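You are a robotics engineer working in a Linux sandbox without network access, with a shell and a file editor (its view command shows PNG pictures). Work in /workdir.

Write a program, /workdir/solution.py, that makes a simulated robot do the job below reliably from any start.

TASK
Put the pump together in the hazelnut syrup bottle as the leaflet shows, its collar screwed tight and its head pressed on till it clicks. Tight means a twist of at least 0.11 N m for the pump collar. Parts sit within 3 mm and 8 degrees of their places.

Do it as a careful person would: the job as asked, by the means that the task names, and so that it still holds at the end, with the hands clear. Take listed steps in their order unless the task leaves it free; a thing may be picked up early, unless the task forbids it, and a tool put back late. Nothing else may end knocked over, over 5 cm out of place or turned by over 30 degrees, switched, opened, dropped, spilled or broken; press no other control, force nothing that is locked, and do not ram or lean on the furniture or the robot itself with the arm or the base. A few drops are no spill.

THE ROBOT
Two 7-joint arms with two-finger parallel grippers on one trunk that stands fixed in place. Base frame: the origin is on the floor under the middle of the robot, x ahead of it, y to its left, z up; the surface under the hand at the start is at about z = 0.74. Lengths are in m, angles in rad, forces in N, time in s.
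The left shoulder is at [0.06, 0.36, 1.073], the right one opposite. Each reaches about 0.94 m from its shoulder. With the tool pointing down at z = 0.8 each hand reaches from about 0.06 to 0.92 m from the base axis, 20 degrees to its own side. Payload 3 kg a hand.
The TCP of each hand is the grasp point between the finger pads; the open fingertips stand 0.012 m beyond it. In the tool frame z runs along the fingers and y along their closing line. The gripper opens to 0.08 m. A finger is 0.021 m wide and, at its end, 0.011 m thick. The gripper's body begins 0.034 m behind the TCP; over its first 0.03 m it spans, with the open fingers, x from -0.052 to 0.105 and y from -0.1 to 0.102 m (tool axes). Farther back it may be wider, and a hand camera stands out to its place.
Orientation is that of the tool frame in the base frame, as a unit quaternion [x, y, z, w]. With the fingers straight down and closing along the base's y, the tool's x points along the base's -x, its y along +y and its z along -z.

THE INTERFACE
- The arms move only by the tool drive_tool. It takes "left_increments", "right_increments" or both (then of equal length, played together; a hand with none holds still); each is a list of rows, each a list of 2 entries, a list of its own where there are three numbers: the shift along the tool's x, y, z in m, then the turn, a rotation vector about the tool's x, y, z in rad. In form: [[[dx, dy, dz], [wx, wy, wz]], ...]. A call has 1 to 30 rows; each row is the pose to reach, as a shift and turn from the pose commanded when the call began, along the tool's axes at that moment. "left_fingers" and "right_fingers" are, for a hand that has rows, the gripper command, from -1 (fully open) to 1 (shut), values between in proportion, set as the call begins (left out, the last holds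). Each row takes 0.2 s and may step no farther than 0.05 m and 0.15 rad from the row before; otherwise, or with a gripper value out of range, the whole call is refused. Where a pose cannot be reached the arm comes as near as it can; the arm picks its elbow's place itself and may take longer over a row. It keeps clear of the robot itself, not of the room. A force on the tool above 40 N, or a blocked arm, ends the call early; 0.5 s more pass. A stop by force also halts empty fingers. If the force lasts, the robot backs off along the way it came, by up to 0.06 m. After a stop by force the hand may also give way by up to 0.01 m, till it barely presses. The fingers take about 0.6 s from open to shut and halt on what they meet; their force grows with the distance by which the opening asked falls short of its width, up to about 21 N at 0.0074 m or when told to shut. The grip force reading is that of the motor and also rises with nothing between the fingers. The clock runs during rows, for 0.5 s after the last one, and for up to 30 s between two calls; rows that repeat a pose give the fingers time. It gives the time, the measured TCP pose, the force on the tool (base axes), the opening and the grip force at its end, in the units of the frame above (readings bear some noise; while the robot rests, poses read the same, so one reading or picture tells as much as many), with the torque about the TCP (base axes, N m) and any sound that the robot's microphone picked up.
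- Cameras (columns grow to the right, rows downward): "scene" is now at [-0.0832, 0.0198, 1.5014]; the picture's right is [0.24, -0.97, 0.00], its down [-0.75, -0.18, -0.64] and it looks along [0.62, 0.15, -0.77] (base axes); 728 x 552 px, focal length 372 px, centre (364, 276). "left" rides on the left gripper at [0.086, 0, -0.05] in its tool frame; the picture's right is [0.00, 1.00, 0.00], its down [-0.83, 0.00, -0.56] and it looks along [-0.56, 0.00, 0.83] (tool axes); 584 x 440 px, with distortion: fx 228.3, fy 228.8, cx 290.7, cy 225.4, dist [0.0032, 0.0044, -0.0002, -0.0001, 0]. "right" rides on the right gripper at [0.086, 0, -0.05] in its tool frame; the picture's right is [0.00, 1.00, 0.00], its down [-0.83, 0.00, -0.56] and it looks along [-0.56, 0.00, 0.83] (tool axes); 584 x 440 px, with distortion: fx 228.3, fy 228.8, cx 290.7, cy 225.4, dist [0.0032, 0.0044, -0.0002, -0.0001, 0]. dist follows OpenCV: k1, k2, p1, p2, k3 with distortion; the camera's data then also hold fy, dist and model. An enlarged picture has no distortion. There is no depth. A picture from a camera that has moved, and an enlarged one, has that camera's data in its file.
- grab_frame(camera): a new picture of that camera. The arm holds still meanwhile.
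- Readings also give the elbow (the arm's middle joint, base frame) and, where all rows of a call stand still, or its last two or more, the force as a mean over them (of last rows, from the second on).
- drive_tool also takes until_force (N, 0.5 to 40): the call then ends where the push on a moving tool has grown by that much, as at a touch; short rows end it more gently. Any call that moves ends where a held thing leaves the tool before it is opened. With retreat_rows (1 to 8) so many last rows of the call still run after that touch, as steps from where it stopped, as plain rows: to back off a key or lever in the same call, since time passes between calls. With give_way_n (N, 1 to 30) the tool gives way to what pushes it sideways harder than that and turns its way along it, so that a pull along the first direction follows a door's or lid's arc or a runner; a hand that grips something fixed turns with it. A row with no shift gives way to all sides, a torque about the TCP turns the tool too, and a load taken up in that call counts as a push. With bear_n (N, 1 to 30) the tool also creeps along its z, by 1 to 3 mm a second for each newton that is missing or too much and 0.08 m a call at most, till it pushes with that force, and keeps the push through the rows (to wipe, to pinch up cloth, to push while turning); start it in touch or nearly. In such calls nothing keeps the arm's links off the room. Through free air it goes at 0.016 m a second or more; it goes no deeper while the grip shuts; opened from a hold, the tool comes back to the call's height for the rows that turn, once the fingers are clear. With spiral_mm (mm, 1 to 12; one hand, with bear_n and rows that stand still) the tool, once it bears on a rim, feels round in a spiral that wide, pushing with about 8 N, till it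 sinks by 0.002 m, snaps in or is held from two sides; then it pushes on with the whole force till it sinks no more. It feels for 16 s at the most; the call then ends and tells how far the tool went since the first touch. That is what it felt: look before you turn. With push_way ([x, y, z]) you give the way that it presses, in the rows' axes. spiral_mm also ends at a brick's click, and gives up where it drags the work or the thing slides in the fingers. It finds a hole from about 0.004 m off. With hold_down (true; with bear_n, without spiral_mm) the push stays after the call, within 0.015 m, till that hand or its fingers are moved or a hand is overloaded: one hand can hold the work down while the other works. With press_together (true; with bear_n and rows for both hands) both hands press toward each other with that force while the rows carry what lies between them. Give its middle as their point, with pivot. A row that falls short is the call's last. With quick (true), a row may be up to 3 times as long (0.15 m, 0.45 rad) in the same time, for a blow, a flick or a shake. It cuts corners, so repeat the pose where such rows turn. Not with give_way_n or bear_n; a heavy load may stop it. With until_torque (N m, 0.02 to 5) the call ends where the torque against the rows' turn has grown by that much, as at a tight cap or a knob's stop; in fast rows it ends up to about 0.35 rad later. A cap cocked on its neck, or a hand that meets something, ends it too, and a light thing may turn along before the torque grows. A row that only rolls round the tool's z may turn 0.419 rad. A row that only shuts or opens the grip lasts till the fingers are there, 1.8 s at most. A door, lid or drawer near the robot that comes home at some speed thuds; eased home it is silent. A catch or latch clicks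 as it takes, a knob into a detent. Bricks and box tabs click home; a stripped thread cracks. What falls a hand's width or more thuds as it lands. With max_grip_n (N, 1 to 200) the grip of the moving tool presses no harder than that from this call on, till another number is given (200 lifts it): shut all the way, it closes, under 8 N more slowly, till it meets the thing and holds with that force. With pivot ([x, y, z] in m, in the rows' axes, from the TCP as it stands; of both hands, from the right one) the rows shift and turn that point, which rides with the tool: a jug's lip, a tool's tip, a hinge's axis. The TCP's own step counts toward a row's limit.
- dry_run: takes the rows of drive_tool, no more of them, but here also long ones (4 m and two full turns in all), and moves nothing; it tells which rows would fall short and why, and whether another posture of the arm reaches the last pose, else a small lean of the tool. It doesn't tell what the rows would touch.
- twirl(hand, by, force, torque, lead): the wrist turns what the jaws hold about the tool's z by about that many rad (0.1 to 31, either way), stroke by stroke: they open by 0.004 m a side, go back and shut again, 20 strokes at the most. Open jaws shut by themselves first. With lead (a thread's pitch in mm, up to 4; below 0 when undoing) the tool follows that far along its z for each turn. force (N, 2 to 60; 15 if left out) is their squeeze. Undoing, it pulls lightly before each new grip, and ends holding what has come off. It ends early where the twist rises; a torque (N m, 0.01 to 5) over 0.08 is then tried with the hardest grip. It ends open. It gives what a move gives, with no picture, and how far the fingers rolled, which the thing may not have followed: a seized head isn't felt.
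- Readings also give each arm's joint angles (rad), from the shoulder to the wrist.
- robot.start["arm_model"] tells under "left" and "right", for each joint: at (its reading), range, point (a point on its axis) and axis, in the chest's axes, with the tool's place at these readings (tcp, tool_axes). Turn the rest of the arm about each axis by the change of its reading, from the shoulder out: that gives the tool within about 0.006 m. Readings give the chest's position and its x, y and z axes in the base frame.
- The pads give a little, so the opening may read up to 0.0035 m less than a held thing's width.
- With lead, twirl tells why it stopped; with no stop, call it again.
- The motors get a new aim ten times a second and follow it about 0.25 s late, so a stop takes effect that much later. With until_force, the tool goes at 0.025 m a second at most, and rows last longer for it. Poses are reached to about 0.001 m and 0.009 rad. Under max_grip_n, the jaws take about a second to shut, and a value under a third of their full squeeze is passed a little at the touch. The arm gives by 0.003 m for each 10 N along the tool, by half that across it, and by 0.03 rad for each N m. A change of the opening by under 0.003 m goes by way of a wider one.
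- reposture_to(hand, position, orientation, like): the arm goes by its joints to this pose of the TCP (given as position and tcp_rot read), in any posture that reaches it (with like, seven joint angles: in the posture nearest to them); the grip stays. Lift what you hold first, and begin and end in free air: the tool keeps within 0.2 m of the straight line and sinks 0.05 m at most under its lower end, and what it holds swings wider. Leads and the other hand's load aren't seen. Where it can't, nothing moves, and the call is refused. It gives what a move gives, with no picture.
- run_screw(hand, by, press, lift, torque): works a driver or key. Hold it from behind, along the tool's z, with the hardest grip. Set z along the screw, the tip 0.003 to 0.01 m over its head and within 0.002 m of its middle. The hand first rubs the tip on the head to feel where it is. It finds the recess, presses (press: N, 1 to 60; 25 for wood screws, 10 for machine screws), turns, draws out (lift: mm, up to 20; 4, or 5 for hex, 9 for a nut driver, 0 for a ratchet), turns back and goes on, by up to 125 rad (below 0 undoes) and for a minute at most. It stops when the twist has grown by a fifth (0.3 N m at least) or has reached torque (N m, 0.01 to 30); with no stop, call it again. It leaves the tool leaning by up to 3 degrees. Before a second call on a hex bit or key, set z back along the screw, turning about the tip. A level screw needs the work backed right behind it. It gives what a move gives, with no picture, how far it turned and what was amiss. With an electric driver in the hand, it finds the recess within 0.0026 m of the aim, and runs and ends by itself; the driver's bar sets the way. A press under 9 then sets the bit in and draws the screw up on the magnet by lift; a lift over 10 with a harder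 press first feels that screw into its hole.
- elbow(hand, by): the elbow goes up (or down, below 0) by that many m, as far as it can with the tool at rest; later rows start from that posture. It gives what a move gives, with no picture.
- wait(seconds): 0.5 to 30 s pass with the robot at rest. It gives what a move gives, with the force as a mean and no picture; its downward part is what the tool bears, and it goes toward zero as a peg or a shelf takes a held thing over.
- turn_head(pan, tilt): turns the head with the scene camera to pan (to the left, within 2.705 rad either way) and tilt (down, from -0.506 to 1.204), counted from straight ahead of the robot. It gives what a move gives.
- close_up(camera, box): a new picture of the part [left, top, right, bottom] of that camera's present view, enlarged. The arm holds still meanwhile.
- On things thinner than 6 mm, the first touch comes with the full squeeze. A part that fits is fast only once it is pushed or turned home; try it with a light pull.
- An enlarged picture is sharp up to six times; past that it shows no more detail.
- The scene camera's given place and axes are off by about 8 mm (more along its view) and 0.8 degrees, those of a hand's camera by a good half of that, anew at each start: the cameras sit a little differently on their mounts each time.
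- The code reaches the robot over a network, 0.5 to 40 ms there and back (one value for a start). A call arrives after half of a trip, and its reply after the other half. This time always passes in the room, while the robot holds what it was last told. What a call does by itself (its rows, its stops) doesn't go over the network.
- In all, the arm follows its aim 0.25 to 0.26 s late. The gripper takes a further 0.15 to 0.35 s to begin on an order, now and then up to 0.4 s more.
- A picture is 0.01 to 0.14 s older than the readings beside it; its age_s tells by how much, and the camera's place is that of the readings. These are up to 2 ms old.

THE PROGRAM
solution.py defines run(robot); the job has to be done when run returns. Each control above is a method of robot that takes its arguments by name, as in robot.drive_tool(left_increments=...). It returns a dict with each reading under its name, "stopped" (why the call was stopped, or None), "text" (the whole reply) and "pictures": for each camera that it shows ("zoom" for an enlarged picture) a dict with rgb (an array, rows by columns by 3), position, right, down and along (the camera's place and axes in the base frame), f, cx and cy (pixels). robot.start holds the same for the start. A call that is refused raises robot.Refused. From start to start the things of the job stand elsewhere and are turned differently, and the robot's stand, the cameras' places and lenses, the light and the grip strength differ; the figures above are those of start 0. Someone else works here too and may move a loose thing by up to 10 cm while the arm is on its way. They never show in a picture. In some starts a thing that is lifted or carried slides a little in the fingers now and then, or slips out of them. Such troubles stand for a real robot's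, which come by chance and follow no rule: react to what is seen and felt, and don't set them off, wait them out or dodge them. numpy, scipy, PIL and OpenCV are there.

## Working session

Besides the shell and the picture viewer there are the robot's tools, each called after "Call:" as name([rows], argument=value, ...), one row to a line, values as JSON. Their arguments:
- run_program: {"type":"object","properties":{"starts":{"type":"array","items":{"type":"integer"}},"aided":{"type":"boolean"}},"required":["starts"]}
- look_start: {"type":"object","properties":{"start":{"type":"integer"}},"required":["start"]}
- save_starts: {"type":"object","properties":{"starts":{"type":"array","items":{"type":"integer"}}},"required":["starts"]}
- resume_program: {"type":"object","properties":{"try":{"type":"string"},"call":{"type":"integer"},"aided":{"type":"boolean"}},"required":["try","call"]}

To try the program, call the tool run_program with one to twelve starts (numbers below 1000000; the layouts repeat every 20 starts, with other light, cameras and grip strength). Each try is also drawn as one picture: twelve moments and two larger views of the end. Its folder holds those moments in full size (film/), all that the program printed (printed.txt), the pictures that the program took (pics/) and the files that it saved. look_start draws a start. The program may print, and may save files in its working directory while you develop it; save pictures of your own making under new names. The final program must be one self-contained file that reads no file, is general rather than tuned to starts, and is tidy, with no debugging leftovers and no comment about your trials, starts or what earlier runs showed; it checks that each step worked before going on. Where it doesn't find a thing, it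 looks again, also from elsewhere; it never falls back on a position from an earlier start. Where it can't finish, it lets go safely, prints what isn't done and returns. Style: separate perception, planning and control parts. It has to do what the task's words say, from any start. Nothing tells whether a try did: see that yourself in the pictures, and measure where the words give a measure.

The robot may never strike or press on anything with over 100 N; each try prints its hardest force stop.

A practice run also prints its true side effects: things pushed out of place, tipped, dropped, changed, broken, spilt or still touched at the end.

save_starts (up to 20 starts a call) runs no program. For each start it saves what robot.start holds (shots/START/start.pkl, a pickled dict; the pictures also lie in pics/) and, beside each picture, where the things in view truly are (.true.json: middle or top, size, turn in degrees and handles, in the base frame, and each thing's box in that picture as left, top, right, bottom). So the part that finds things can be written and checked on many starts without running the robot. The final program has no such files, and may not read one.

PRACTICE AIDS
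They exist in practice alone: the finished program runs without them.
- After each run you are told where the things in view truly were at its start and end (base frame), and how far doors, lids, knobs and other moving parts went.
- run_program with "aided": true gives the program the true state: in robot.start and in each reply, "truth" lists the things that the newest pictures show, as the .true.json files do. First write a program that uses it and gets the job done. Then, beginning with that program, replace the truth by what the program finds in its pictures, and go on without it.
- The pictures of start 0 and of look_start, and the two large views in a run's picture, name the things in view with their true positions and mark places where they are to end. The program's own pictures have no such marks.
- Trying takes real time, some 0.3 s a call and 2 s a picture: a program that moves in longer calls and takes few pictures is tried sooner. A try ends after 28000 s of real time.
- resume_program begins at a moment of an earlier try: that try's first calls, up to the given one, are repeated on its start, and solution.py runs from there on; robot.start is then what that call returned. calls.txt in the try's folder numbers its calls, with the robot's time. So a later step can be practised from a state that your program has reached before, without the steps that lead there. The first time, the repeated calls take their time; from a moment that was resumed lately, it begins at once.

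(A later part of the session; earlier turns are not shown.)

```bash
cd /workdir && ls && cat build.sh && wc -l src/*
```

```text
__pycache__
ba.py
build.sh
crowd.py
data
dbg.py
dev.py
drop.py
e1.py
e2.py
e3.py
e4.py
e5.py
e6.py
ed.py
exp.py
fails.sh
fing.py
kin.py
last.py
lay.py
lib.py
lk.py
mkdrop.sh
mont.py
o1.txt
o2.txt
o_c.txt
o_h.txt
o_p.txt
o_s.txt
pics
pump.py
res.py
runs
shots
solution.py
src
src_bak1
start0
summ.py
t1.py
t10.py
t11.py
t12.py
t13.py
t14.py
t15.py
t16.py
t17.py
t18.py
t19.py
t2.py
t20.py
t21.py
t22.py
t23.py
t24.py
t25.py
t26.py
t27.py
t28.py
t29.py
t3.py
t30.py
t31.py
t32.py
t33.py
t34.py
t35.py
t36.py
t37.py
t4.py
t5.py
t6.py
t7.py
t8.py
t9.py
tab.py
vis.py
#!/bin/bash
cd /workdir; python3 - "$1" <<'P'
import re,sys,glob
s='\n\n\n'.join(open(f).read().strip('\n') for f in sorted(glob.glob('src/*.py')))+'\n'
dev=s+'\nPARTS = (BARREL, SPRING, PLUNGER, COLLAR, HEAD)\n'
open('pump.py','w').write(dev)
if sys.argv[1]=='dbg': open('solution.py','w').write(dev+open('dbg.py').read())
if sys.argv[1]=='final': open('solution.py','w').write(re.sub(r'(?m)^ *print\("   .*\n','',s))
P
   105 src/00_base.py
   188 src/10_models.py
   257 src/20_view.py
   259 src/25_find.py
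   211 src/27_scene.py
   360 src/30_plan.py
   131 src/35_choose.py
   199 src/40_control.py
   514 src/60_job.py
  2224 total
```

```bash
cd /workdir && cat src/60_job.py
```

```text
# ======================================================================================
# The job
# ======================================================================================

GOES = 7
SIDE_STEPS = ((0, 0), (1, 0), (-1, 0), (0, 1), (0, -1), (2, 0), (-2, 0),
              (1, 1), (1, -1), (-1, 1), (-1, -1), (0, 2), (0, -2))
RUNNING_PUSH, TIGHTENING_PUSH, TIGHTENING_TWIST = 18, 29, 0.19
VANTAGES = ((0.35, 0.17, 1.09, 0), (0.6, 0.24, 1.06, -70), (0.45, 0.2, 1.06, -35), (0.36, 0.32, 1.12, 20),
            (0.52, 0.22, 1.06, -100))


class Job:
    """The steps that are left to do, and how each is carried out and checked."""

    def __init__(self, robot):
        readings = dict(robot.start)
        self.hands = [Hand(robot, side, readings) for side in ("left", "right")]
        self.scene = Scene()
        self.planner = Planner(self.scene, self.hands)
        self.troubles = (Setback, robot.Refused, ValueError, cv2.error)
        self.worker = self.hands[0]
        self.released = None  # The part that was let go over the bottle and has not been looked at since.
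        self.spout = None  # The heading that the spout is to have.
        self.shifted = np.zeros(3)  # How far the bottle has been moved out of the way.
        self.clicked = False
        self.steps = [("find the things", self.get_ready),
                      ("put in the barrel", partial(self.install, BARREL)),
                      ("put in the spring", partial(self.install, SPRING)),
                      ("put in the plunger", partial(self.install, PLUNGER)),
                      ("put on the collar", partial(self.install, COLLAR)),
                      ("screw the collar tight", self.screw_down),
                      ("find the label", self.find_label),
                      ("press on the head", partial(self.install, HEAD)),
                      ("line up the spout", self.line_up_head)]

    def carry_out(self):
        """Takes the steps in their order, each in several goes if need be, and stops at one that fails."""
        while self.steps:
            name, step = self.steps[0]
            for go in range(GOES):
                try:
                    if go:
                        self.recover(regrip=go % 2 == 0)
                    step()
                    break
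                except self.troubles as trouble:
                    print(f"Could not {name} yet: {trouble}")
            else:
                return
            print(f"Done: {name}")
            self.steps.pop(0)

    def finish(self):
        """Sets down what is still held, takes the hands clear and tells what is left to do."""
        for hand in self.in_turn():
            for action in ([self.set_down] if hand.part else []) + [self.back_off, self.park]:
                try:
                    action(hand)
                except self.troubles as trouble:
                    print(f"While clearing the {hand.side} hand: {trouble}")
        print("Not done: " + ", ".join(name for name, _ in self.steps) if self.steps else "The pump is put together.")

    # Moving about and looking

    def other(self, hand):
        return self.hands[hand is self.hands[0]]

    def in_turn(self):
        return [self.worker, self.other(self.worker)]

    def park(self, hand):
        if length(hand.stance.p - hand.rest.p) > 0.02:
            hand.travel(hand.rest, self.scene.room())

    def take_turn(self, hand):
        """Parks the other hand, so that this one has the table to itself."""
        self.park(self.other(hand))
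        self.worker = hand

    def back_off(self, hand):
        """Opens fingers that carry nothing and rises clear of the loose things."""
        if hand.part and not hand.still_holds():
            over_bottle = length((hand.foot - self.scene.mouth)[:2]) < 0.012
            self.released, hand.part, hand.hold = hand.part if over_bottle else None, None, None
        if not hand.part and hand.read("gripper_force") > 3:
            hand.let_go()
        if not hand.part and abs(hand.stance.lean) > 55 * DEG:
            hand.move(backed(hand.stance, 0.035), step=GENTLE)
        hand.move(self.scene.room().route(hand.stance, hand.stance, hand.load)[0], step=GENTLE)

    def get_ready(self):
        for hand in self.hands:
            hand.go(hand.stance.raised(max(0, hand.lookout.p[2] - hand.stance.p[2])), hand.lookout)
            hand.ready_joints = hand.joints
        for hand in self.hands:
            if not hand.calibrate():
                hand.go(hand.lookout._replace(yaw=-30 * DEG * hand.sign))
                hand.calibrate()
        self.search(SEARCH_ORDER, needed=(LEAFLET, STAND, BOTTLE))

    def search(self, things, needed):
        """Looks for the things, from one pair of vantage points after another till the needed ones are found."""
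        for x, y, z, yaw in VANTAGES:
            for hand in self.in_turn():
                hand.travel(Stance(np.array([x, y * hand.sign, z]), yaw * DEG * hand.sign), self.scene.room())
                if not hand.part and hand.width < FULL_OPENING - 0.005:
                    hand.set_opening(FULL_OPENING)
            things = self.scene.survey(self.hands, things)
            if not set(things) & set(needed):
                return
        raise Setback("found no " + " and no ".join(thing.name for thing in things if thing in needed))

    def recover(self, regrip):
        """Takes the hands back and looks over the table; to regrip, it sets down what is still held."""
        for hand in self.in_turn():
            self.back_off(hand)
        away = self.scene.fitted + [hand.part for hand in self.hands] + [self.released]
        self.search([thing for thing in SEARCH_ORDER if thing not in away], needed=[BOTTLE])
        for hand in self.hands:
            if regrip and hand.part:
                self.set_down(hand)

    # Taking a part

    def install(self, part):
        if self.released is part and self.confirm_seat(part):
            return
        hand = next((hand for hand in self.hands if hand.part), None) or self.fetch(part)
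        if upside_down(hand.hold):
            hand = self.hand_over(hand)
        if self.planner.delivery(hand, part, hand.hold) is None:
            self.set_down(hand)
            hand = self.fetch(part)
        self.insert(hand)
        if not self.confirm_seat(part):
            raise Setback(f"the {part.name} is not in its place")

    def fetch(self, part):
        """Finds the part and picks it up; gives the hand that holds it."""
        if part not in self.scene.poses:
            self.search([part], needed=[part])
        plan = self.planner.grasp(part, self.worker, self.spout)
        if plan is None:
            self.make_room(part)
            raise Setback(f"the {part.name} was out of the fingers' reach")
        return self.pick_up(part, *plan)

    def make_room(self, part):
        """Moves a thing that keeps the hands from the part."""
        for thing in self.planner.obstacles(part):
            if thing is BOTTLE:
                if plan := self.planner.bottle_move(part, self.shifted):
                    return self.shift_bottle(*plan)
            elif plan := self.planner.grasp(thing, self.worker, self.spout):
                return self.set_down(self.pick_up(thing, *plan))

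    def shift_bottle(self, hand, stance, shift):
        """Lifts the bottle a little by its neck and stands it down again after the shift."""
        scene = self.scene
        self.take_turn(hand)
        hand.travel(stance.raised(0.07), scene.room())
        hand.set_opening(NECK_WIDTH + 0.02)
        scene.check_bottle(hand)
        stance = stance.at([*scene.poses[BOTTLE].p[:2], stance.p[2]])
        hand.go(stance.raised(0.07), stance, step=GENTLE, until_force=4)
        hand.settle(stance)
        if hand.grip(NECK_WIDTH):
            goal = stance.at(stance.p + shift)
            hand.go(stance.raised(0.015), goal.raised(0.015), step=CREEP)
            hand.move(goal.raised(-0.001), step=0.0015, until_force=6)
            scene.put_bottle(Pose(goal.p))
            self.shifted += shift
        hand.let_go()

    def pick_up(self, part, hand, grasp, room):
        """Measures the part from close by, grips it and lifts it; gives the hand."""
        scene = self.scene
        self.take_turn(hand)
        hand.travel(scene.room().route(grasp.stance, grasp.stance, hand.load)[0], room, then=grasp)
        scene.check_bottle_roughly(hand)
        hand.set_opening(grasp.opening)
        if stand_gap(scene.poses[STAND], grasp.stance.p) < 0.04 and part is not BARREL:
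            scene.check_stand(hand)
        for reach in (8 * MM, 3 * MM):
            grasp = regrasp(part, scene.check_part(hand, part, reach), grasp)
            if scene.room(wary=False, without=[part]).hand_clearance(grasp.stance, grasp.opening) < -1.5 * MM:
                raise Setback(f"there is no room for that grasp of the {part.name}")
            hand.go(hand.stance.at([*grasp.stance.p[:2], hand.stance.p[2]]))
            hand.go(grasp.stance.raised(HOVER), until_force=5)
        hand.settle(grasp.stance.raised(HOVER - 0.01))
        hand.go(grasp.stance.raised(0.004), step=GENTLE, until_force=4)
        hand.move(grasp.stance, step=0.0015, until_force=4)
        hold = centred(hand.tool.inverse() @ grasp.stance.tool @ grasp.hold)
        slack = grasp.width - 0.002 if grasp.makeshift else PAD_SLACK
        if length(hand.stance.p - grasp.stance.p) > 0.005 or not hand.grip(grasp.width, slack):
            hand.set_opening(max(grasp.opening, hand.width + 0.008))
            raise Setback(f"the fingers did not close on the {part.name}")
        hand.part, hand.hold = part, hold
        del scene.poses[part]
        hand.go(hand.stance.raised(0.07), step=GENTLE)
        if grasp.makeshift:
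            self.set_down(hand)
            raise Setback(f"the {part.name} had to be moved to a free spot first")
        return hand

    def hand_over(self, giver):
        """Passes a part held by its foot to the other hand, which takes it by its top."""
        part, taker, room = giver.part, self.other(giver), self.scene.room()
        self.take_turn(giver)
        plan = self.planner.meeting(giver, part, giver.hold)
        if plan is None:
            raise Setback(f"the hands cannot meet with the {part.name}")
        offer, planned = plan
        giver.travel(offer, room)
        taker.set_opening(planned.opening)
        taker.travel(backed(planned.stance, 0.14), room)
        try:
            self.measure_hold(giver)
            pose = giver.tool @ giver.hold
            grasp = min(takings(part, pose, planned.stance.yaw),
                        key=lambda each: abs(each.stance.roll - planned.stance.roll))
            taker.go(backed(grasp.stance, 0.05))
            taker.settle(backed(grasp.stance, 0.025))
            taker.go(grasp.stance, step=CREEP, until_force=4)
            if not taker.grip(grasp.width):
                taker.set_opening(grasp.opening)
                raise Setback(f"the other hand did not get hold of the {part.name}")
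            taker.part, taker.hold = part, centred(taker.tool.inverse() @ pose)
            giver.let_go()
            giver.go(backed(giver.stance, 0.04), backed(giver.stance, 0.16), step=2 * GENTLE)
        finally:
            if not taker.part:
                taker.move(backed(taker.stance, 0.14), step=2 * GENTLE)
        self.take_turn(taker)
        return taker

    def measure_hold(self, hand):
        if not self.scene.check_hold(hand):
            raise Setback(f"the {hand.part.name} does not show in the fingers")

    def set_down(self, hand):
        """Puts the held part down on a free spot of the table."""
        self.take_turn(hand)
        self.scene.check_hold(hand)
        stance = self.planner.landing(hand)
        hand.travel(stance.raised(0.02), self.scene.room())
        hand.move(stance.raised(-0.013), step=CREEP, until_force=3)
        part, pose = hand.part, hand.tool @ hand.hold
        self.scene.poses[part] = resting(part, pose.R, pose(part.shape.middle), TABLE)
        hand.let_go()
        self.back_off(hand)

    # Putting a part in

    def insert(self, hand):
        """Carries the held part to the bottle, lowers it into its place and lets go."""
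        scene, part = self.scene, hand.part
        self.take_turn(hand)
        if abs(upright_lean(hand.hold)) > 45 * DEG:
            hand.travel(self.planner.outlook(hand, scene.mouth[2] + 0.06), scene.room())
            scene.check_mouth(hand)
        aligned = part is HEAD and self.planner.delivery(hand, part, hand.hold, self.spout)
        stance = aligned or self.planner.delivery(hand, part, hand.hold)
        if stance is None:
            raise Setback(f"there is no way to the bottle with the {part.name}")
        yaw = stance.yaw
        hand.travel(stance.raised(0.028), scene.room())
        for _ in range(3):
            before = scene.mouth
            self.measure_hold(hand)
            scene.check_mouth(hand)
            if aligned:
                yaw += wrap(spout_yaw(hand.hold, self.spout) - yaw)
            if length(scene.mouth - before) < 0.004:
                break
            hand.go(carrying(hand.hold, yaw, scene.mouth + 0.03 * UP), step=GENTLE)
        self.lower(hand, yaw)
        self.released = part
        hand.let_go()
        self.back_off(hand)

    def lower(self, hand, yaw):
        """Feels the held part past the rims in its way and on to its place."""
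        scene, part = self.scene, hand.part
        mouth, axis = scene.mouth, scene.poses[BOTTLE].p
        hand.go(carrying(hand.hold, yaw, mouth + 0.02 * UP), step=GENTLE)
        if part is BARREL:
            self.feel_in(hand, yaw, mouth, 0.012)
            mouth = self.feel_in(hand, yaw, mouth - 0.084 * UP, 0.012)
        elif part is COLLAR:
            self.feel_in(hand, yaw, mouth - 0.026 * UP, 0.01)
            mouth = self.feel_in(hand, yaw, axis + 0.148 * UP, 0.005)
        else:
            mouth = self.feel_in(hand, yaw, mouth, 0.0035 if part is HEAD else 0.005)
        bottom = np.r_[mouth[:2], release_height(part, hand.hold)]
        if part is HEAD:
            return self.press_home(hand, yaw, np.r_[scene.poses[COLLAR].p[:2], bottom[2]])
        if bottom[2] < hand.foot[2] - 0.012:
            hand.move(carrying(hand.hold, yaw, bottom + 0.009 * UP), step=0.005, until_force=4)
        on_seat = bottom[2] < TABLE + part.seat + THREAD_DEPTH * (part is COLLAR) + 0.5 * MM
        hand.move(carrying(hand.hold, yaw, bottom - 0.003 * on_seat * UP), step=0.0015, until_force=4)
        print("   short", (hand.foot[2] - bottom[2]) / MM, hand.read("ft_force"))
        if hand.foot[2] - bottom[2] > 0.004:
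            scene.check_hold(hand)
        if hand.foot[2] - bottom[2] > 0.005:
            raise Setback(f"the {part.name} stops {(hand.foot[2] - bottom[2]) / MM:.0f} mm short of its place")

    @staticmethod
    def feel_in(hand, yaw, entry, depth):
        """Lowers the part's foot so far past the entry, trying to each side where it meets a rim; gives the way in."""
        for aside in SIDE_STEPS:
            place = entry + about_z(yaw) @ [*aside, 0] * 1.1 * MM
            above = carrying(hand.hold, yaw, place + 0.004 * UP)
            if hand.stance.p[2] > above.p[2] + 0.003:
                if not hand.move(above, step=0.005, until_force=3.5):
                    continue
            elif hand.stance.p[2] < above.p[2] - 0.001:
                hand.go(hand.stance.raised(above.p[2] - hand.stance.p[2]), step=GENTLE)
            hand.settle(above)
            if hand.move(carrying(hand.hold, yaw, place - depth * UP), step=0.002, until_force=3.5):
                return place
            print("   rim", (hand.foot - place) / MM)
            if hand.foot[2] < place[2] - 0.004:
                return place
        raise Setback(f"the {hand.part.name} does not go in")

    def press_home(self, hand, yaw, seat):
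        """Presses the head down in small steps till it clicks, and lets the spring bring it back up."""
        for depth in np.arange(0.005, -0.008, -0.0015):
            hand.move(carrying(hand.hold, yaw, seat + depth * UP), step=0.001, until_force=20)
            print("   press", depth, hand.tool(hand.hold.p)[2] - seat[2], hand.read("ft_force"))
            if any(sound in hand.readings["text"] for sound in ("snap", "click")):
                self.clicked = True
                return hand.move(carrying(hand.hold, yaw, seat), step=0.001)
            if hand.read("ft_force")[2] > 28:
                break
        raise Setback("the head did not click")

    def confirm_seat(self, part):
        """Looks whether the part that has left the hand sits in its place; notes its pose if it shows on the bottle."""
        scene, hand = self.scene, self.worker
        self.over_bottle(hand, 0.045)
        seat = scene.seat_of(part) + THREAD_DEPTH * (part is COLLAR) * UP
        if part is SPRING:
            hand.go(Stance(scene.mouth + about_z(hand.stance.yaw) @ [0.07, 0, 0.05], hand.stance.yaw))
            pose = Pose(seat) if scene.check_spring(hand) else None
        else:
            spouts = self.spout + span(math.pi, 12 * DEG) if part is HEAD else [0]
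            pose = scene.check_seat(hand, part, np.arange(-0.004, 0.022, 0.001), spouts)
        self.released = None
        if pose is None:
            return False
        scene.poses[part] = pose
        if abs(pose.p[2] - seat[2]) > 0.006 or pose.tilt > 13 * DEG or part is HEAD and not self.clicked:
            return False
        scene.poses[part] = pose if part in (COLLAR, HEAD) else Pose(np.r_[pose.p[:2], seat[2]], pose.R)
        scene.fitted.append(part)
        return True

    def over_bottle(self, hand, height):
        """Brings the open hand over the bottle, pointing down, so far above the pump."""
        self.take_turn(hand)
        top = max(part.seat + part.shape.height for part in (*self.scene.fitted, self.released) if part)
        hand.travel(self.planner.outlook(hand, TABLE + top + height), self.scene.room())
        if hand.width < 0.045:
            hand.set_opening(0.05)

    # Screwing the collar down

    def screw_down(self):
        """Turns the collar, stroke by stroke, till it stalls on its seat, and then tight."""
        hand = self.worker
        self.over_bottle(hand, 0.025)
        seated = TABLE + COLLAR.seat + COLLAR.from_top.limit + FINGERTIP + MM
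        height = seated + min(self.collar_rise(hand), THREAD_DEPTH)
        for _ in range(10):
            self.grip_collar(hand, height)
            stalled = self.run_collar_down(hand, seated)
            home = hand.stance.p[2] < seated + 0.002
            tight = stalled and home and self.tighten(hand)
            if stalled and not home:
                hand.roll(-min(2.0, hand.spare_turn(1)), 0.2, bear_n=5, give_way_n=1)
            hand.bear(1)
            hand.set_opening(0.044)
            height = max(hand.stance.p[2], seated - MM) + 0.5 * MM
            print("   stroke", stalled, (height - seated) / MM)
            if tight:
                break
        else:
            raise Setback("the collar does not get tight")
        self.back_off(hand)
        if self.collar_rise(hand) > 0.0025:
            raise Setback("the collar is not screwed home")

    def collar_rise(self, hand):
        """Measures how far the collar stands above its seat."""
        seat = self.scene.seat_of(COLLAR)
        pose = self.scene.check_seat(hand, COLLAR, np.arange(-0.003, 0.014, 0.001))
        if pose is None:
            raise Setback("the collar does not show on the bottle")
        self.scene.poses[COLLAR] = pose
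        return pose.p[2] - seat[2]

    def grip_collar(self, hand, height):
        """Winds the wrist back, centres the fingers on the bottle and shuts them on the collar."""
        yaw = hand.stance.yaw + hand.spare_turn(1)
        hand.go(Stance(hand.stance.p, yaw))
        self.scene.check_bottle(hand, 3 * MM)
        for rise in (0, 0.002):
            goal = Stance(np.r_[self.scene.poses[BOTTLE].p[:2], height + rise], yaw)
            hand.go(goal.at([*goal.p[:2], hand.stance.p[2]]), goal, step=GENTLE, until_force=5)
            hand.settle(goal)
            if hand.grip(COLLAR.from_top.width):
                return
            hand.set_opening(0.044)
        raise Setback("the fingers did not close on the collar")

    @staticmethod
    def run_collar_down(hand, seated):
        """Turns the collar as far as the wrist goes, slowly near its seat; tells whether it stalled."""
        hand.bear(RUNNING_PUSH)
        while (spare := hand.spare_turn(-1)) > 0.3:
            free = (hand.stance.p[2] - seated) / THREAD_PITCH * math.tau
            angle, step = (min(free, spare), 0.3) if free > 0.9 else (spare, 0.1)
            turned, arrived = hand.roll(angle, step, bear_n=RUNNING_PUSH, give_way_n=1, until_torque=0.09)
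            print("   turn", angle, step, turned, (hand.stance.p[2] - seated) / MM, hand.read("ft_force"), hand.read("ft_torque"), hand.tool.axis)
            if not arrived:
                return True
            if turned < 0.1:
                break
        return False

    @staticmethod
    def tighten(hand):
        """Bears the bottle down so that it keeps still, and turns till the collar twice withstands the twist."""
        withstood = 0
        for _ in range(8):
            angle = min(hand.spare_turn(-1) + 0.2, 0.15 if withstood else 0.3)
            if angle < 0.15:
                break
            hand.bear(TIGHTENING_PUSH, 14)
            turned, arrived = hand.roll(angle, 0.025, bear_n=TIGHTENING_PUSH, until_torque=TIGHTENING_TWIST)
            print("   tighten", turned / DEG, arrived, hand.read("ft_force"), hand.read("ft_torque"))
            stalled = "torque" in (hand.readings["stopped"] or "") or hand.read("ft_torque")[2] > TIGHTENING_TWIST
            if stalled and withstood and (arrived or turned < 5 * DEG):
                return True
            withstood += stalled
        return False

    def find_label(self):
        """Looks at the bottle from one side after another, till two views agree where the label's middle is."""
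        hand, headings = self.worker, []
        self.over_bottle(hand, 0.045)
        first = hand.stance.yaw
        yaws = np.linspace(first - hand.spare_turn(-1), first + hand.spare_turn(1), 9)
        edges = [first] if self.spout is None else self.spout + math.pi + np.array([-1, 1]) * LABEL_HALF_ANGLE
        for yaw in sorted(yaws, key=lambda yaw: np.abs(wrap(np.subtract(edges, yaw))).min()):
            hand.go(hand.stance._replace(yaw=yaw))
            seen = self.scene.check_label(hand)
            print("   label", seen and seen / DEG)
            if seen is None:
                continue
            for before in headings:
                if abs(wrap(seen - before)) < 4 * DEG:
                    self.spout = wrap(before + wrap(seen - before) / 2)
                    return
            headings.append(seen)
        raise Setback("the label does not show")

    def line_up_head(self):
        """Checks that the head stands over the bottle's middle with its spout over the label, else sets it right."""
        scene, hand = self.scene, self.worker
        self.find_label()
        for allowance in (0.7, 0.7, 0.8, 0.9):
            self.over_bottle(hand, 0.045)
            self.collar_rise(hand)
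            pose = scene.check_seat(hand, HEAD, span(4 * MM, MM), self.spout + span(math.pi, 12 * DEG))
            if pose is None:
                raise Setback("the head does not show on the pump")
            scene.poses[HEAD] = pose
            seat = np.r_[scene.poses[COLLAR].p[:2], pose.p[2]]
            aside, spout = (pose(HEAD.shape.middle) - seat) * [1, 1, 0], heading(pose.R[:, 0])
            askew, lean = wrap(self.spout - spout), length(aside) / SWAY_RADIUS
            print("   lined", aside / MM, askew / DEG, pose.tilt / DEG)
            if max(length(aside) / PLACE_TOLERANCE, math.hypot(askew, lean) / ANGLE_TOLERANCE) < allowance:
                return
            self.adjust_head(hand, seat, aside, spout, float(np.clip(askew, -100 * DEG, 100 * DEG)))
        raise Setback("the head does not stay in line")

    def adjust_head(self, hand, seat, aside, spout, angle):
        """Grips the head on the pump, sets it upright over the seat and turns it counterclockwise by the angle."""
        first = hand.stance.yaw
        yaws = [yaw for yaw in spout + span(3 * math.pi, math.pi)
                if all(-hand.spare_turn(-1) < end - first < hand.spare_turn(1) for end in (yaw, yaw + angle))]
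        if not yaws:
            raise Setback("the wrist cannot turn the head that far")
        start, goal = righting(aside, seat, min(yaws, key=lambda yaw: abs(yaw - first)))
        hand.go(hand.stance._replace(yaw=start.yaw))
        hand.go(start.raised(HOVER), start, step=GENTLE, until_force=4)
        hand.settle(start)
        if hand.grip(HEAD.from_top.width) and hand.move(goal, step=0.001, until_force=4):
            hand.move(goal._replace(yaw=goal.yaw + angle), until_force=4)
        hand.let_go()
        self.back_off(hand)


def run(robot):
    job = Job(robot)
    try:
        job.carry_out()
    finally:
        job.finish()
```

```bash
cd /workdir && cat src/00_base.py src/10_models.py
```

```text
"""Puts the syrup pump together: barrel, spring, plunger, collar and head, in that order.

The file has these parts: geometry, models of the things, perception, planning, control, the job.
Lengths are in m and angles in rad, in the robot's base frame unless a name or comment says otherwise.
"""
import itertools
import math
from dataclasses import dataclass
from functools import cached_property, partial
from typing import NamedTuple

import cv2
import numpy as np
from scipy.optimize import least_squares
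from scipy.spatial.transform import Rotation

MM = 1e-3
DEG = math.pi / 180
UP = np.array([0.0, 0.0, 1.0])
RING = np.array([(math.cos(angle), math.sin(angle), 0) for angle in np.arange(12) * math.tau / 12])


class Setback(Exception):
    """A step did not work out; the job looks again and has another go."""


# ======================================================================================
# Geometry
# ======================================================================================

def unit(vectors):
    vectors = np.asarray(vectors, float)
    return vectors / np.maximum(np.linalg.norm(vectors, axis=-1, keepdims=True), 1e-12)


def length(vector):
    return float(np.linalg.norm(vector))


def wrap(angle):
    return (angle + math.pi) % math.tau - math.pi


def heading(vector):
    return math.atan2(vector[1], vector[0])


def turn(rotation_vector):
    return Rotation.from_rotvec(rotation_vector).as_matrix()


def turn_of(matrix):
    return Rotation.from_matrix(matrix).as_rotvec()


def about_y(angle):
    c, s = math.cos(angle), math.sin(angle)
    return np.array([[c, 0, s], [0, 1.0, 0], [-s, 0, c]])


def about_z(angle):
    c, s = math.cos(angle), math.sin(angle)
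    return np.array([[c, -s, 0], [s, c, 0], [0, 0, 1.0]])


def lattice(*axes):
    """Every combination of the values given for each axis, one combination a row."""
    return np.stack(np.meshgrid(*map(np.atleast_1d, axes), indexing="ij"), -1).reshape(-1, len(axes)).astype(float)


def span(reach, step):
    """Values from -reach to reach that include zero."""
    count = math.ceil(reach / step - 1e-9)
    return np.arange(-count, count + 1) * step


class Pose(NamedTuple):
    """A place p and a rotation matrix R; calling it carries points out of its own frame."""
    p: np.ndarray
    R: np.ndarray = np.eye(3)

    def __call__(self, points):
        return np.asarray(points) @ self.R.T + self.p

    def __matmul__(self, other):
        return Pose(self(other.p), self.R @ other.R)

    def local(self, points):
        return (np.asarray(points) - self.p) @ self.R

    def inverse(self):
        return Pose(-self.p @ self.R, self.R.T)

    def on_axis(self, height):
        return self.p + height * self.axis

    @property
    def axis(self):
        return self.R[:, 2]

    @property
    def tilt(self):
        return math.acos(np.clip(self.R[2, 2], -1, 1))


# ======================================================================================
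# Models of the things
# ======================================================================================

class Shape:
    """A solid of revolution about z with inner rims, and a bent round wire. Measures are given in mm."""

    def __init__(self, profile=(), rims=(), wire=(), wire_radius=0.0):
        self.profile = np.reshape(profile, (-1, 2)) * MM
        self.rims = np.reshape(rims, (-1, 2)) * MM
        self.wire_radius = wire_radius * MM
        self.wire = np.reshape(wire, (-1, 3)) * MM
        if len(self.wire):
            run = np.r_[0, np.cumsum(np.linalg.norm(np.diff(self.wire, axis=0), axis=1))]
            marks = np.arange(0, run[-1], max(0.9 * MM, self.wire_radius / 3))
            self.wire = np.column_stack([np.interp(marks, run, column) for column in self.wire.T])

    @cached_property
    def skin(self):
        """Points spread over the surface."""
        points = [RING * radius + z * UP for a, b in zip(self.profile, self.profile[1:])
                  for radius, z in np.linspace(a, b, 2 + int(length(b - a) / (10 * MM)))]
        points += [self.wire[::6] + self.wire_radius * side for side in np.vstack([np.eye(3), -np.eye(3)])]
        return np.vstack(points)

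    @cached_property
    def core(self):
        """Points well inside the body, to sample its colour at."""
        if not len(self.profile):
            return self.wire[::5]
        heights = np.linspace(self.profile[0, 1], self.profile[-1, 1], 12)[1:-1]
        sides = np.array([[0.6, 0, 0], [-0.6, 0, 0], [0, 0.6, 0], [0, -0.6, 0]])
        return np.vstack([sides * self.radius_at(z) + z * UP for z in heights] + [self.wire[::2]])

    @cached_property
    def middle(self):
        """The middle of the bulk."""
        if not len(self.profile) or not self.wire_radius and len(self.wire):
            return (self.wire.min(0) + self.wire.max(0)) / 2
        heights = np.linspace(self.profile[0, 1], self.profile[-1, 1], 100)
        return UP * np.average(heights, weights=self.radius_at(heights) ** 2)

    @cached_property
    def height(self):
        return float(self.skin[:, 2].max())

    def radius_at(self, z):
        heights = self.profile[:, 1] + np.arange(len(self.profile)) * 1e-9
        return np.interp(z, heights, self.profile[:, 0], left=0, right=0)

    def hides(self, points, eye):
        """Which of the points this shape hides from the eye, both given in the shape's frame."""
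        rays = unit(eye - points)
        hidden = np.zeros(len(points), bool)
        if len(self.profile):
            size = 0.7 * self.height + self.profile[:, 0].max()
            nearest = np.maximum(((self.height / 2 * UP - points) * rays).sum(1) - size, 0)
            steps = nearest[:, None] + np.r_[np.geomspace(0.8 * MM, 8 * MM, 7), np.linspace(10 * MM, 2 * size, 30)]
            probes = points[:, None] + rays[:, None] * steps[..., None]
            radius = np.minimum(self.radius_at(probes[..., 2] - 0.1 * MM), self.radius_at(probes[..., 2] + 0.1 * MM))
            hidden |= (np.hypot(probes[..., 0], probes[..., 1]) < radius - 0.15 * MM).any(1)
        if self.wire_radius:
            ahead = rays @ self.wire.T - (rays * points).sum(1)[:, None]
            squared = (self.wire ** 2).sum(1) - 2 * points @ self.wire.T + (points ** 2).sum(1)[:, None]
            hidden |= ((ahead > self.wire_radius) & (squared - ahead ** 2 < (0.93 * self.wire_radius) ** 2)).any(1)
        return hidden

    def contour(self, eye, step):
        """The edges seen from the eye, as points about a step apart and their tangents."""
        pieces = list(self._solid_edges(eye, step)) if len(self.profile) else []
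        if len(self.wire):
            stride = max(1, round(step / length(self.wire[1] - self.wire[0])))
            line, along = self.wire[::stride], unit(np.gradient(self.wire, axis=0))[::stride]
            across = unit(np.cross(along, eye - line)) * self.wire_radius
            pieces += [(line + across, along), (line - across, along)]
        points, tangents = (np.vstack(column) for column in zip(*pieces))
        seen = ~self.hides(points, eye)
        return points[seen], tangents[seen]

    def _solid_edges(self, eye, step):
        outline = np.vstack([[0, self.profile[0, 1]], self.profile, [0, self.profile[-1, 1]]])
        sides = np.diff(outline, axis=0)
        normals = unit(sides[:, ::-1] * [1, -1])
        distance, bearing = max(math.hypot(eye[0], eye[1]), 1e-6), heading(eye)

        def circle(radius, z):
            angles = np.linspace(0, math.tau, max(12, int(math.tau * radius / step)), endpoint=False)
            c, s = np.cos(angles + bearing), np.sin(angles + bearing)
            return angles, np.column_stack([radius * c, radius * s, z + 0 * c]), np.column_stack([-s, c, 0 * c])

        for (radius, z), before, after in zip(self.profile, normals, normals[1:]):
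            if before[0] * after[1] - before[1] * after[0] > 0:
                angles, points, tangents = circle(radius, z)
                faces = [n[0] * (distance * np.cos(angles) - radius) + n[1] * (eye[2] - z) > 0 for n in (before, after)]
                yield points[faces[0] != faces[1]], tangents[faces[0] != faces[1]]
        for radius, z in self.rims:
            yield circle(radius, z)[1:]
        for start, side, normal in zip(outline, sides, normals):
            count = min(int(length(side) / step), 30)
            if count == 0 or abs(normal[0]) < 0.05:
                continue
            cosine = (start[0] - normal[1] / normal[0] * (eye[2] - start[1])) / distance
            line = start + side * ((np.arange(count) + 0.5) / count)[:, None]
            for angle in (bearing + math.acos(cosine), bearing - math.acos(cosine)) if abs(cosine) < 1 else ():
                plane = np.array([[math.cos(angle), math.sin(angle), 0], UP])
                yield line @ plane, np.tile(unit(side) @ plane, (count, 1))


def coil(radius, wire, height, turns, closed):
    """The middle line of a spring whose first and last turns lie closed."""
    laps = np.linspace(0, turns, round(turns * 36) + 1)
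    low, high, rise = wire / 2, height - wire / 2, wire * closed
    z = np.interp(laps, [0, closed, turns - closed, turns], [low, low + rise, high - rise, high])
    return np.column_stack([radius * np.cos(math.tau * laps), radius * np.sin(math.tau * laps), z])


def frame_wire(corners):
    return np.array([*corners, corners[0]], float)


class Grip(NamedTuple):
    """The fingers stay above (way 1) or below (way -1) this height on a part, and find it this wide there."""
    limit: float
    width: float
    way: int = 1


@dataclass(frozen=True, eq=False)
class Thing:
    """Something to find. It rests at one of the tilts, and on its side its x axis sinks by the dip; both in degrees."""
    name: str
    shape: Shape
    tone: str
    tilts: tuple = (0,)
    dip: float = 0.0

    def rest(self, tilt):
        """The rotation of the thing at rest at that tilt."""
        return turn([tilt * DEG, 0, 0]) @ about_z(-self.dip * DEG * math.sin(tilt * DEG))


@dataclass(frozen=True, eq=False, kw_only=True)
class Part(Thing):
    """A part of the pump. Its foot ends at the seat; the fingers stay over the rim; both count from the table."""
    seat: float
    rim: float
    from_top: Grip
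    from_side: Grip = None
    from_foot: Grip = None


TABLE = 0.74
STAND_HEIGHT = 0.012
STAND_PEGS = ((0.050, 0.006, 0.026), (0.102, 0.0125, 0.020), (0.154, 0.006, 0.022))  # Place, radius and height.
NECK_HEIGHT, NECK_WIDTH = 0.141, 0.029
PLACE_TOLERANCE, ANGLE_TOLERANCE = 0.003, 8 * DEG
THREAD_PITCH = 0.003
THREAD_DEPTH = 0.009
SWAY_RADIUS = 0.035  # The pump rocks about the collar's bore, this far below the head's middle.
LABEL_RADIUS, LABEL_HEIGHTS, LABEL_HALF_ANGLE = 0.0297, (0.027, 0.077), 71.5 * DEG

LEAFLET = Thing("leaflet", Shape(wire=frame_wire(
    [(0, -210, 0), (0, 210, 0), (153, 210, 265), (153, -210, 265)])), "pale")
STAND = Thing("drying stand", Shape([(9, 12), (9, 67)], wire=frame_wire(
    [(-27, -36, 12), (183, -36, 12), (183, 36, 12), (-27, 36, 12)])), "pale")
BOTTLE = Thing("bottle", Shape(
    [(26.85, 0), (29.5, 3.1), (29.5, 101), (27.3, 111.3), (17, 124), (14.3, 128.5), (13.95, 128.5), (13.95, 145.5)],
    rims=[(12.2, 145.5)]), "amber")

BARREL = Part("barrel", Shape(
    [(2.95, 0), (2.95, 80.2), (3.55, 80.2), (10.5, 89.35), (10.5, 135.85), (13.4, 135.85), (13.4, 137.7),
     (10.5, 137.7), (10.5, 147)], rims=[(9.25, 147)]), "ivory", tilts=(0, 86.5),
    seat=0.0105, rim=0.146, from_top=Grip(0.1377, 0.021), from_side=Grip(0.108, 0.021))
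SPRING = Part("spring", Shape(wire=coil(6.75, 1.4, 36.1, 11, 0.8), wire_radius=0.7), "wiry", tilts=(0, 90),
              seat=0.103, rim=0.1575, from_top=Grip(0.0205, 0.0149), from_side=Grip(0.0185, 0.0149))
PLUNGER = Part("plunger", Shape(
    [(6.65, 0), (7.8, 1.15), (7.8, 13.8), (7, 14), (4.9, 14), (4.9, 52.3), (3.65, 54)]), "blue", tilts=(0, 94.3),
    seat=0.139, rim=0.1575, from_top=Grip(0.034, 0.0098), from_side=Grip(0.028, 0.0098))
COLLAR = Part("collar", Shape(
    [(18.4, 0), (18.4, 18), (15.9, 20), (14.6, 20), (14.6, 31.1), (13, 33.3)],
    rims=[(5.7, 33.3), (15.3, 0)]), "dark", tilts=(0, 180, 90), seat=0.131, rim=0.146,
    from_top=Grip(0.020, 0.0292), from_side=Grip(0.020, 0.0292), from_foot=Grip(0.013, 0.0368, -1))
HEAD = Part("head", Shape(
    [(8.5, 0), (8.5, 11.7), (13.4, 11.7), (15, 13.3), (15, 23), (12.8, 25.5)], rims=[(5.2, 0)],
    wire=[(14, 0, 18.8), (44, 0, 18.5), (48.3, 0, 16), (51.1, 0, 9)], wire_radius=3.8), "dark",
    tilts=(0, 180, 90, -90), dip=12.7, seat=0.180, rim=0.164,
    from_top=Grip(0.009, 0.030), from_side=Grip(0.0117, 0.017, -1), from_foot=Grip(0.0117, 0.017, -1))
```

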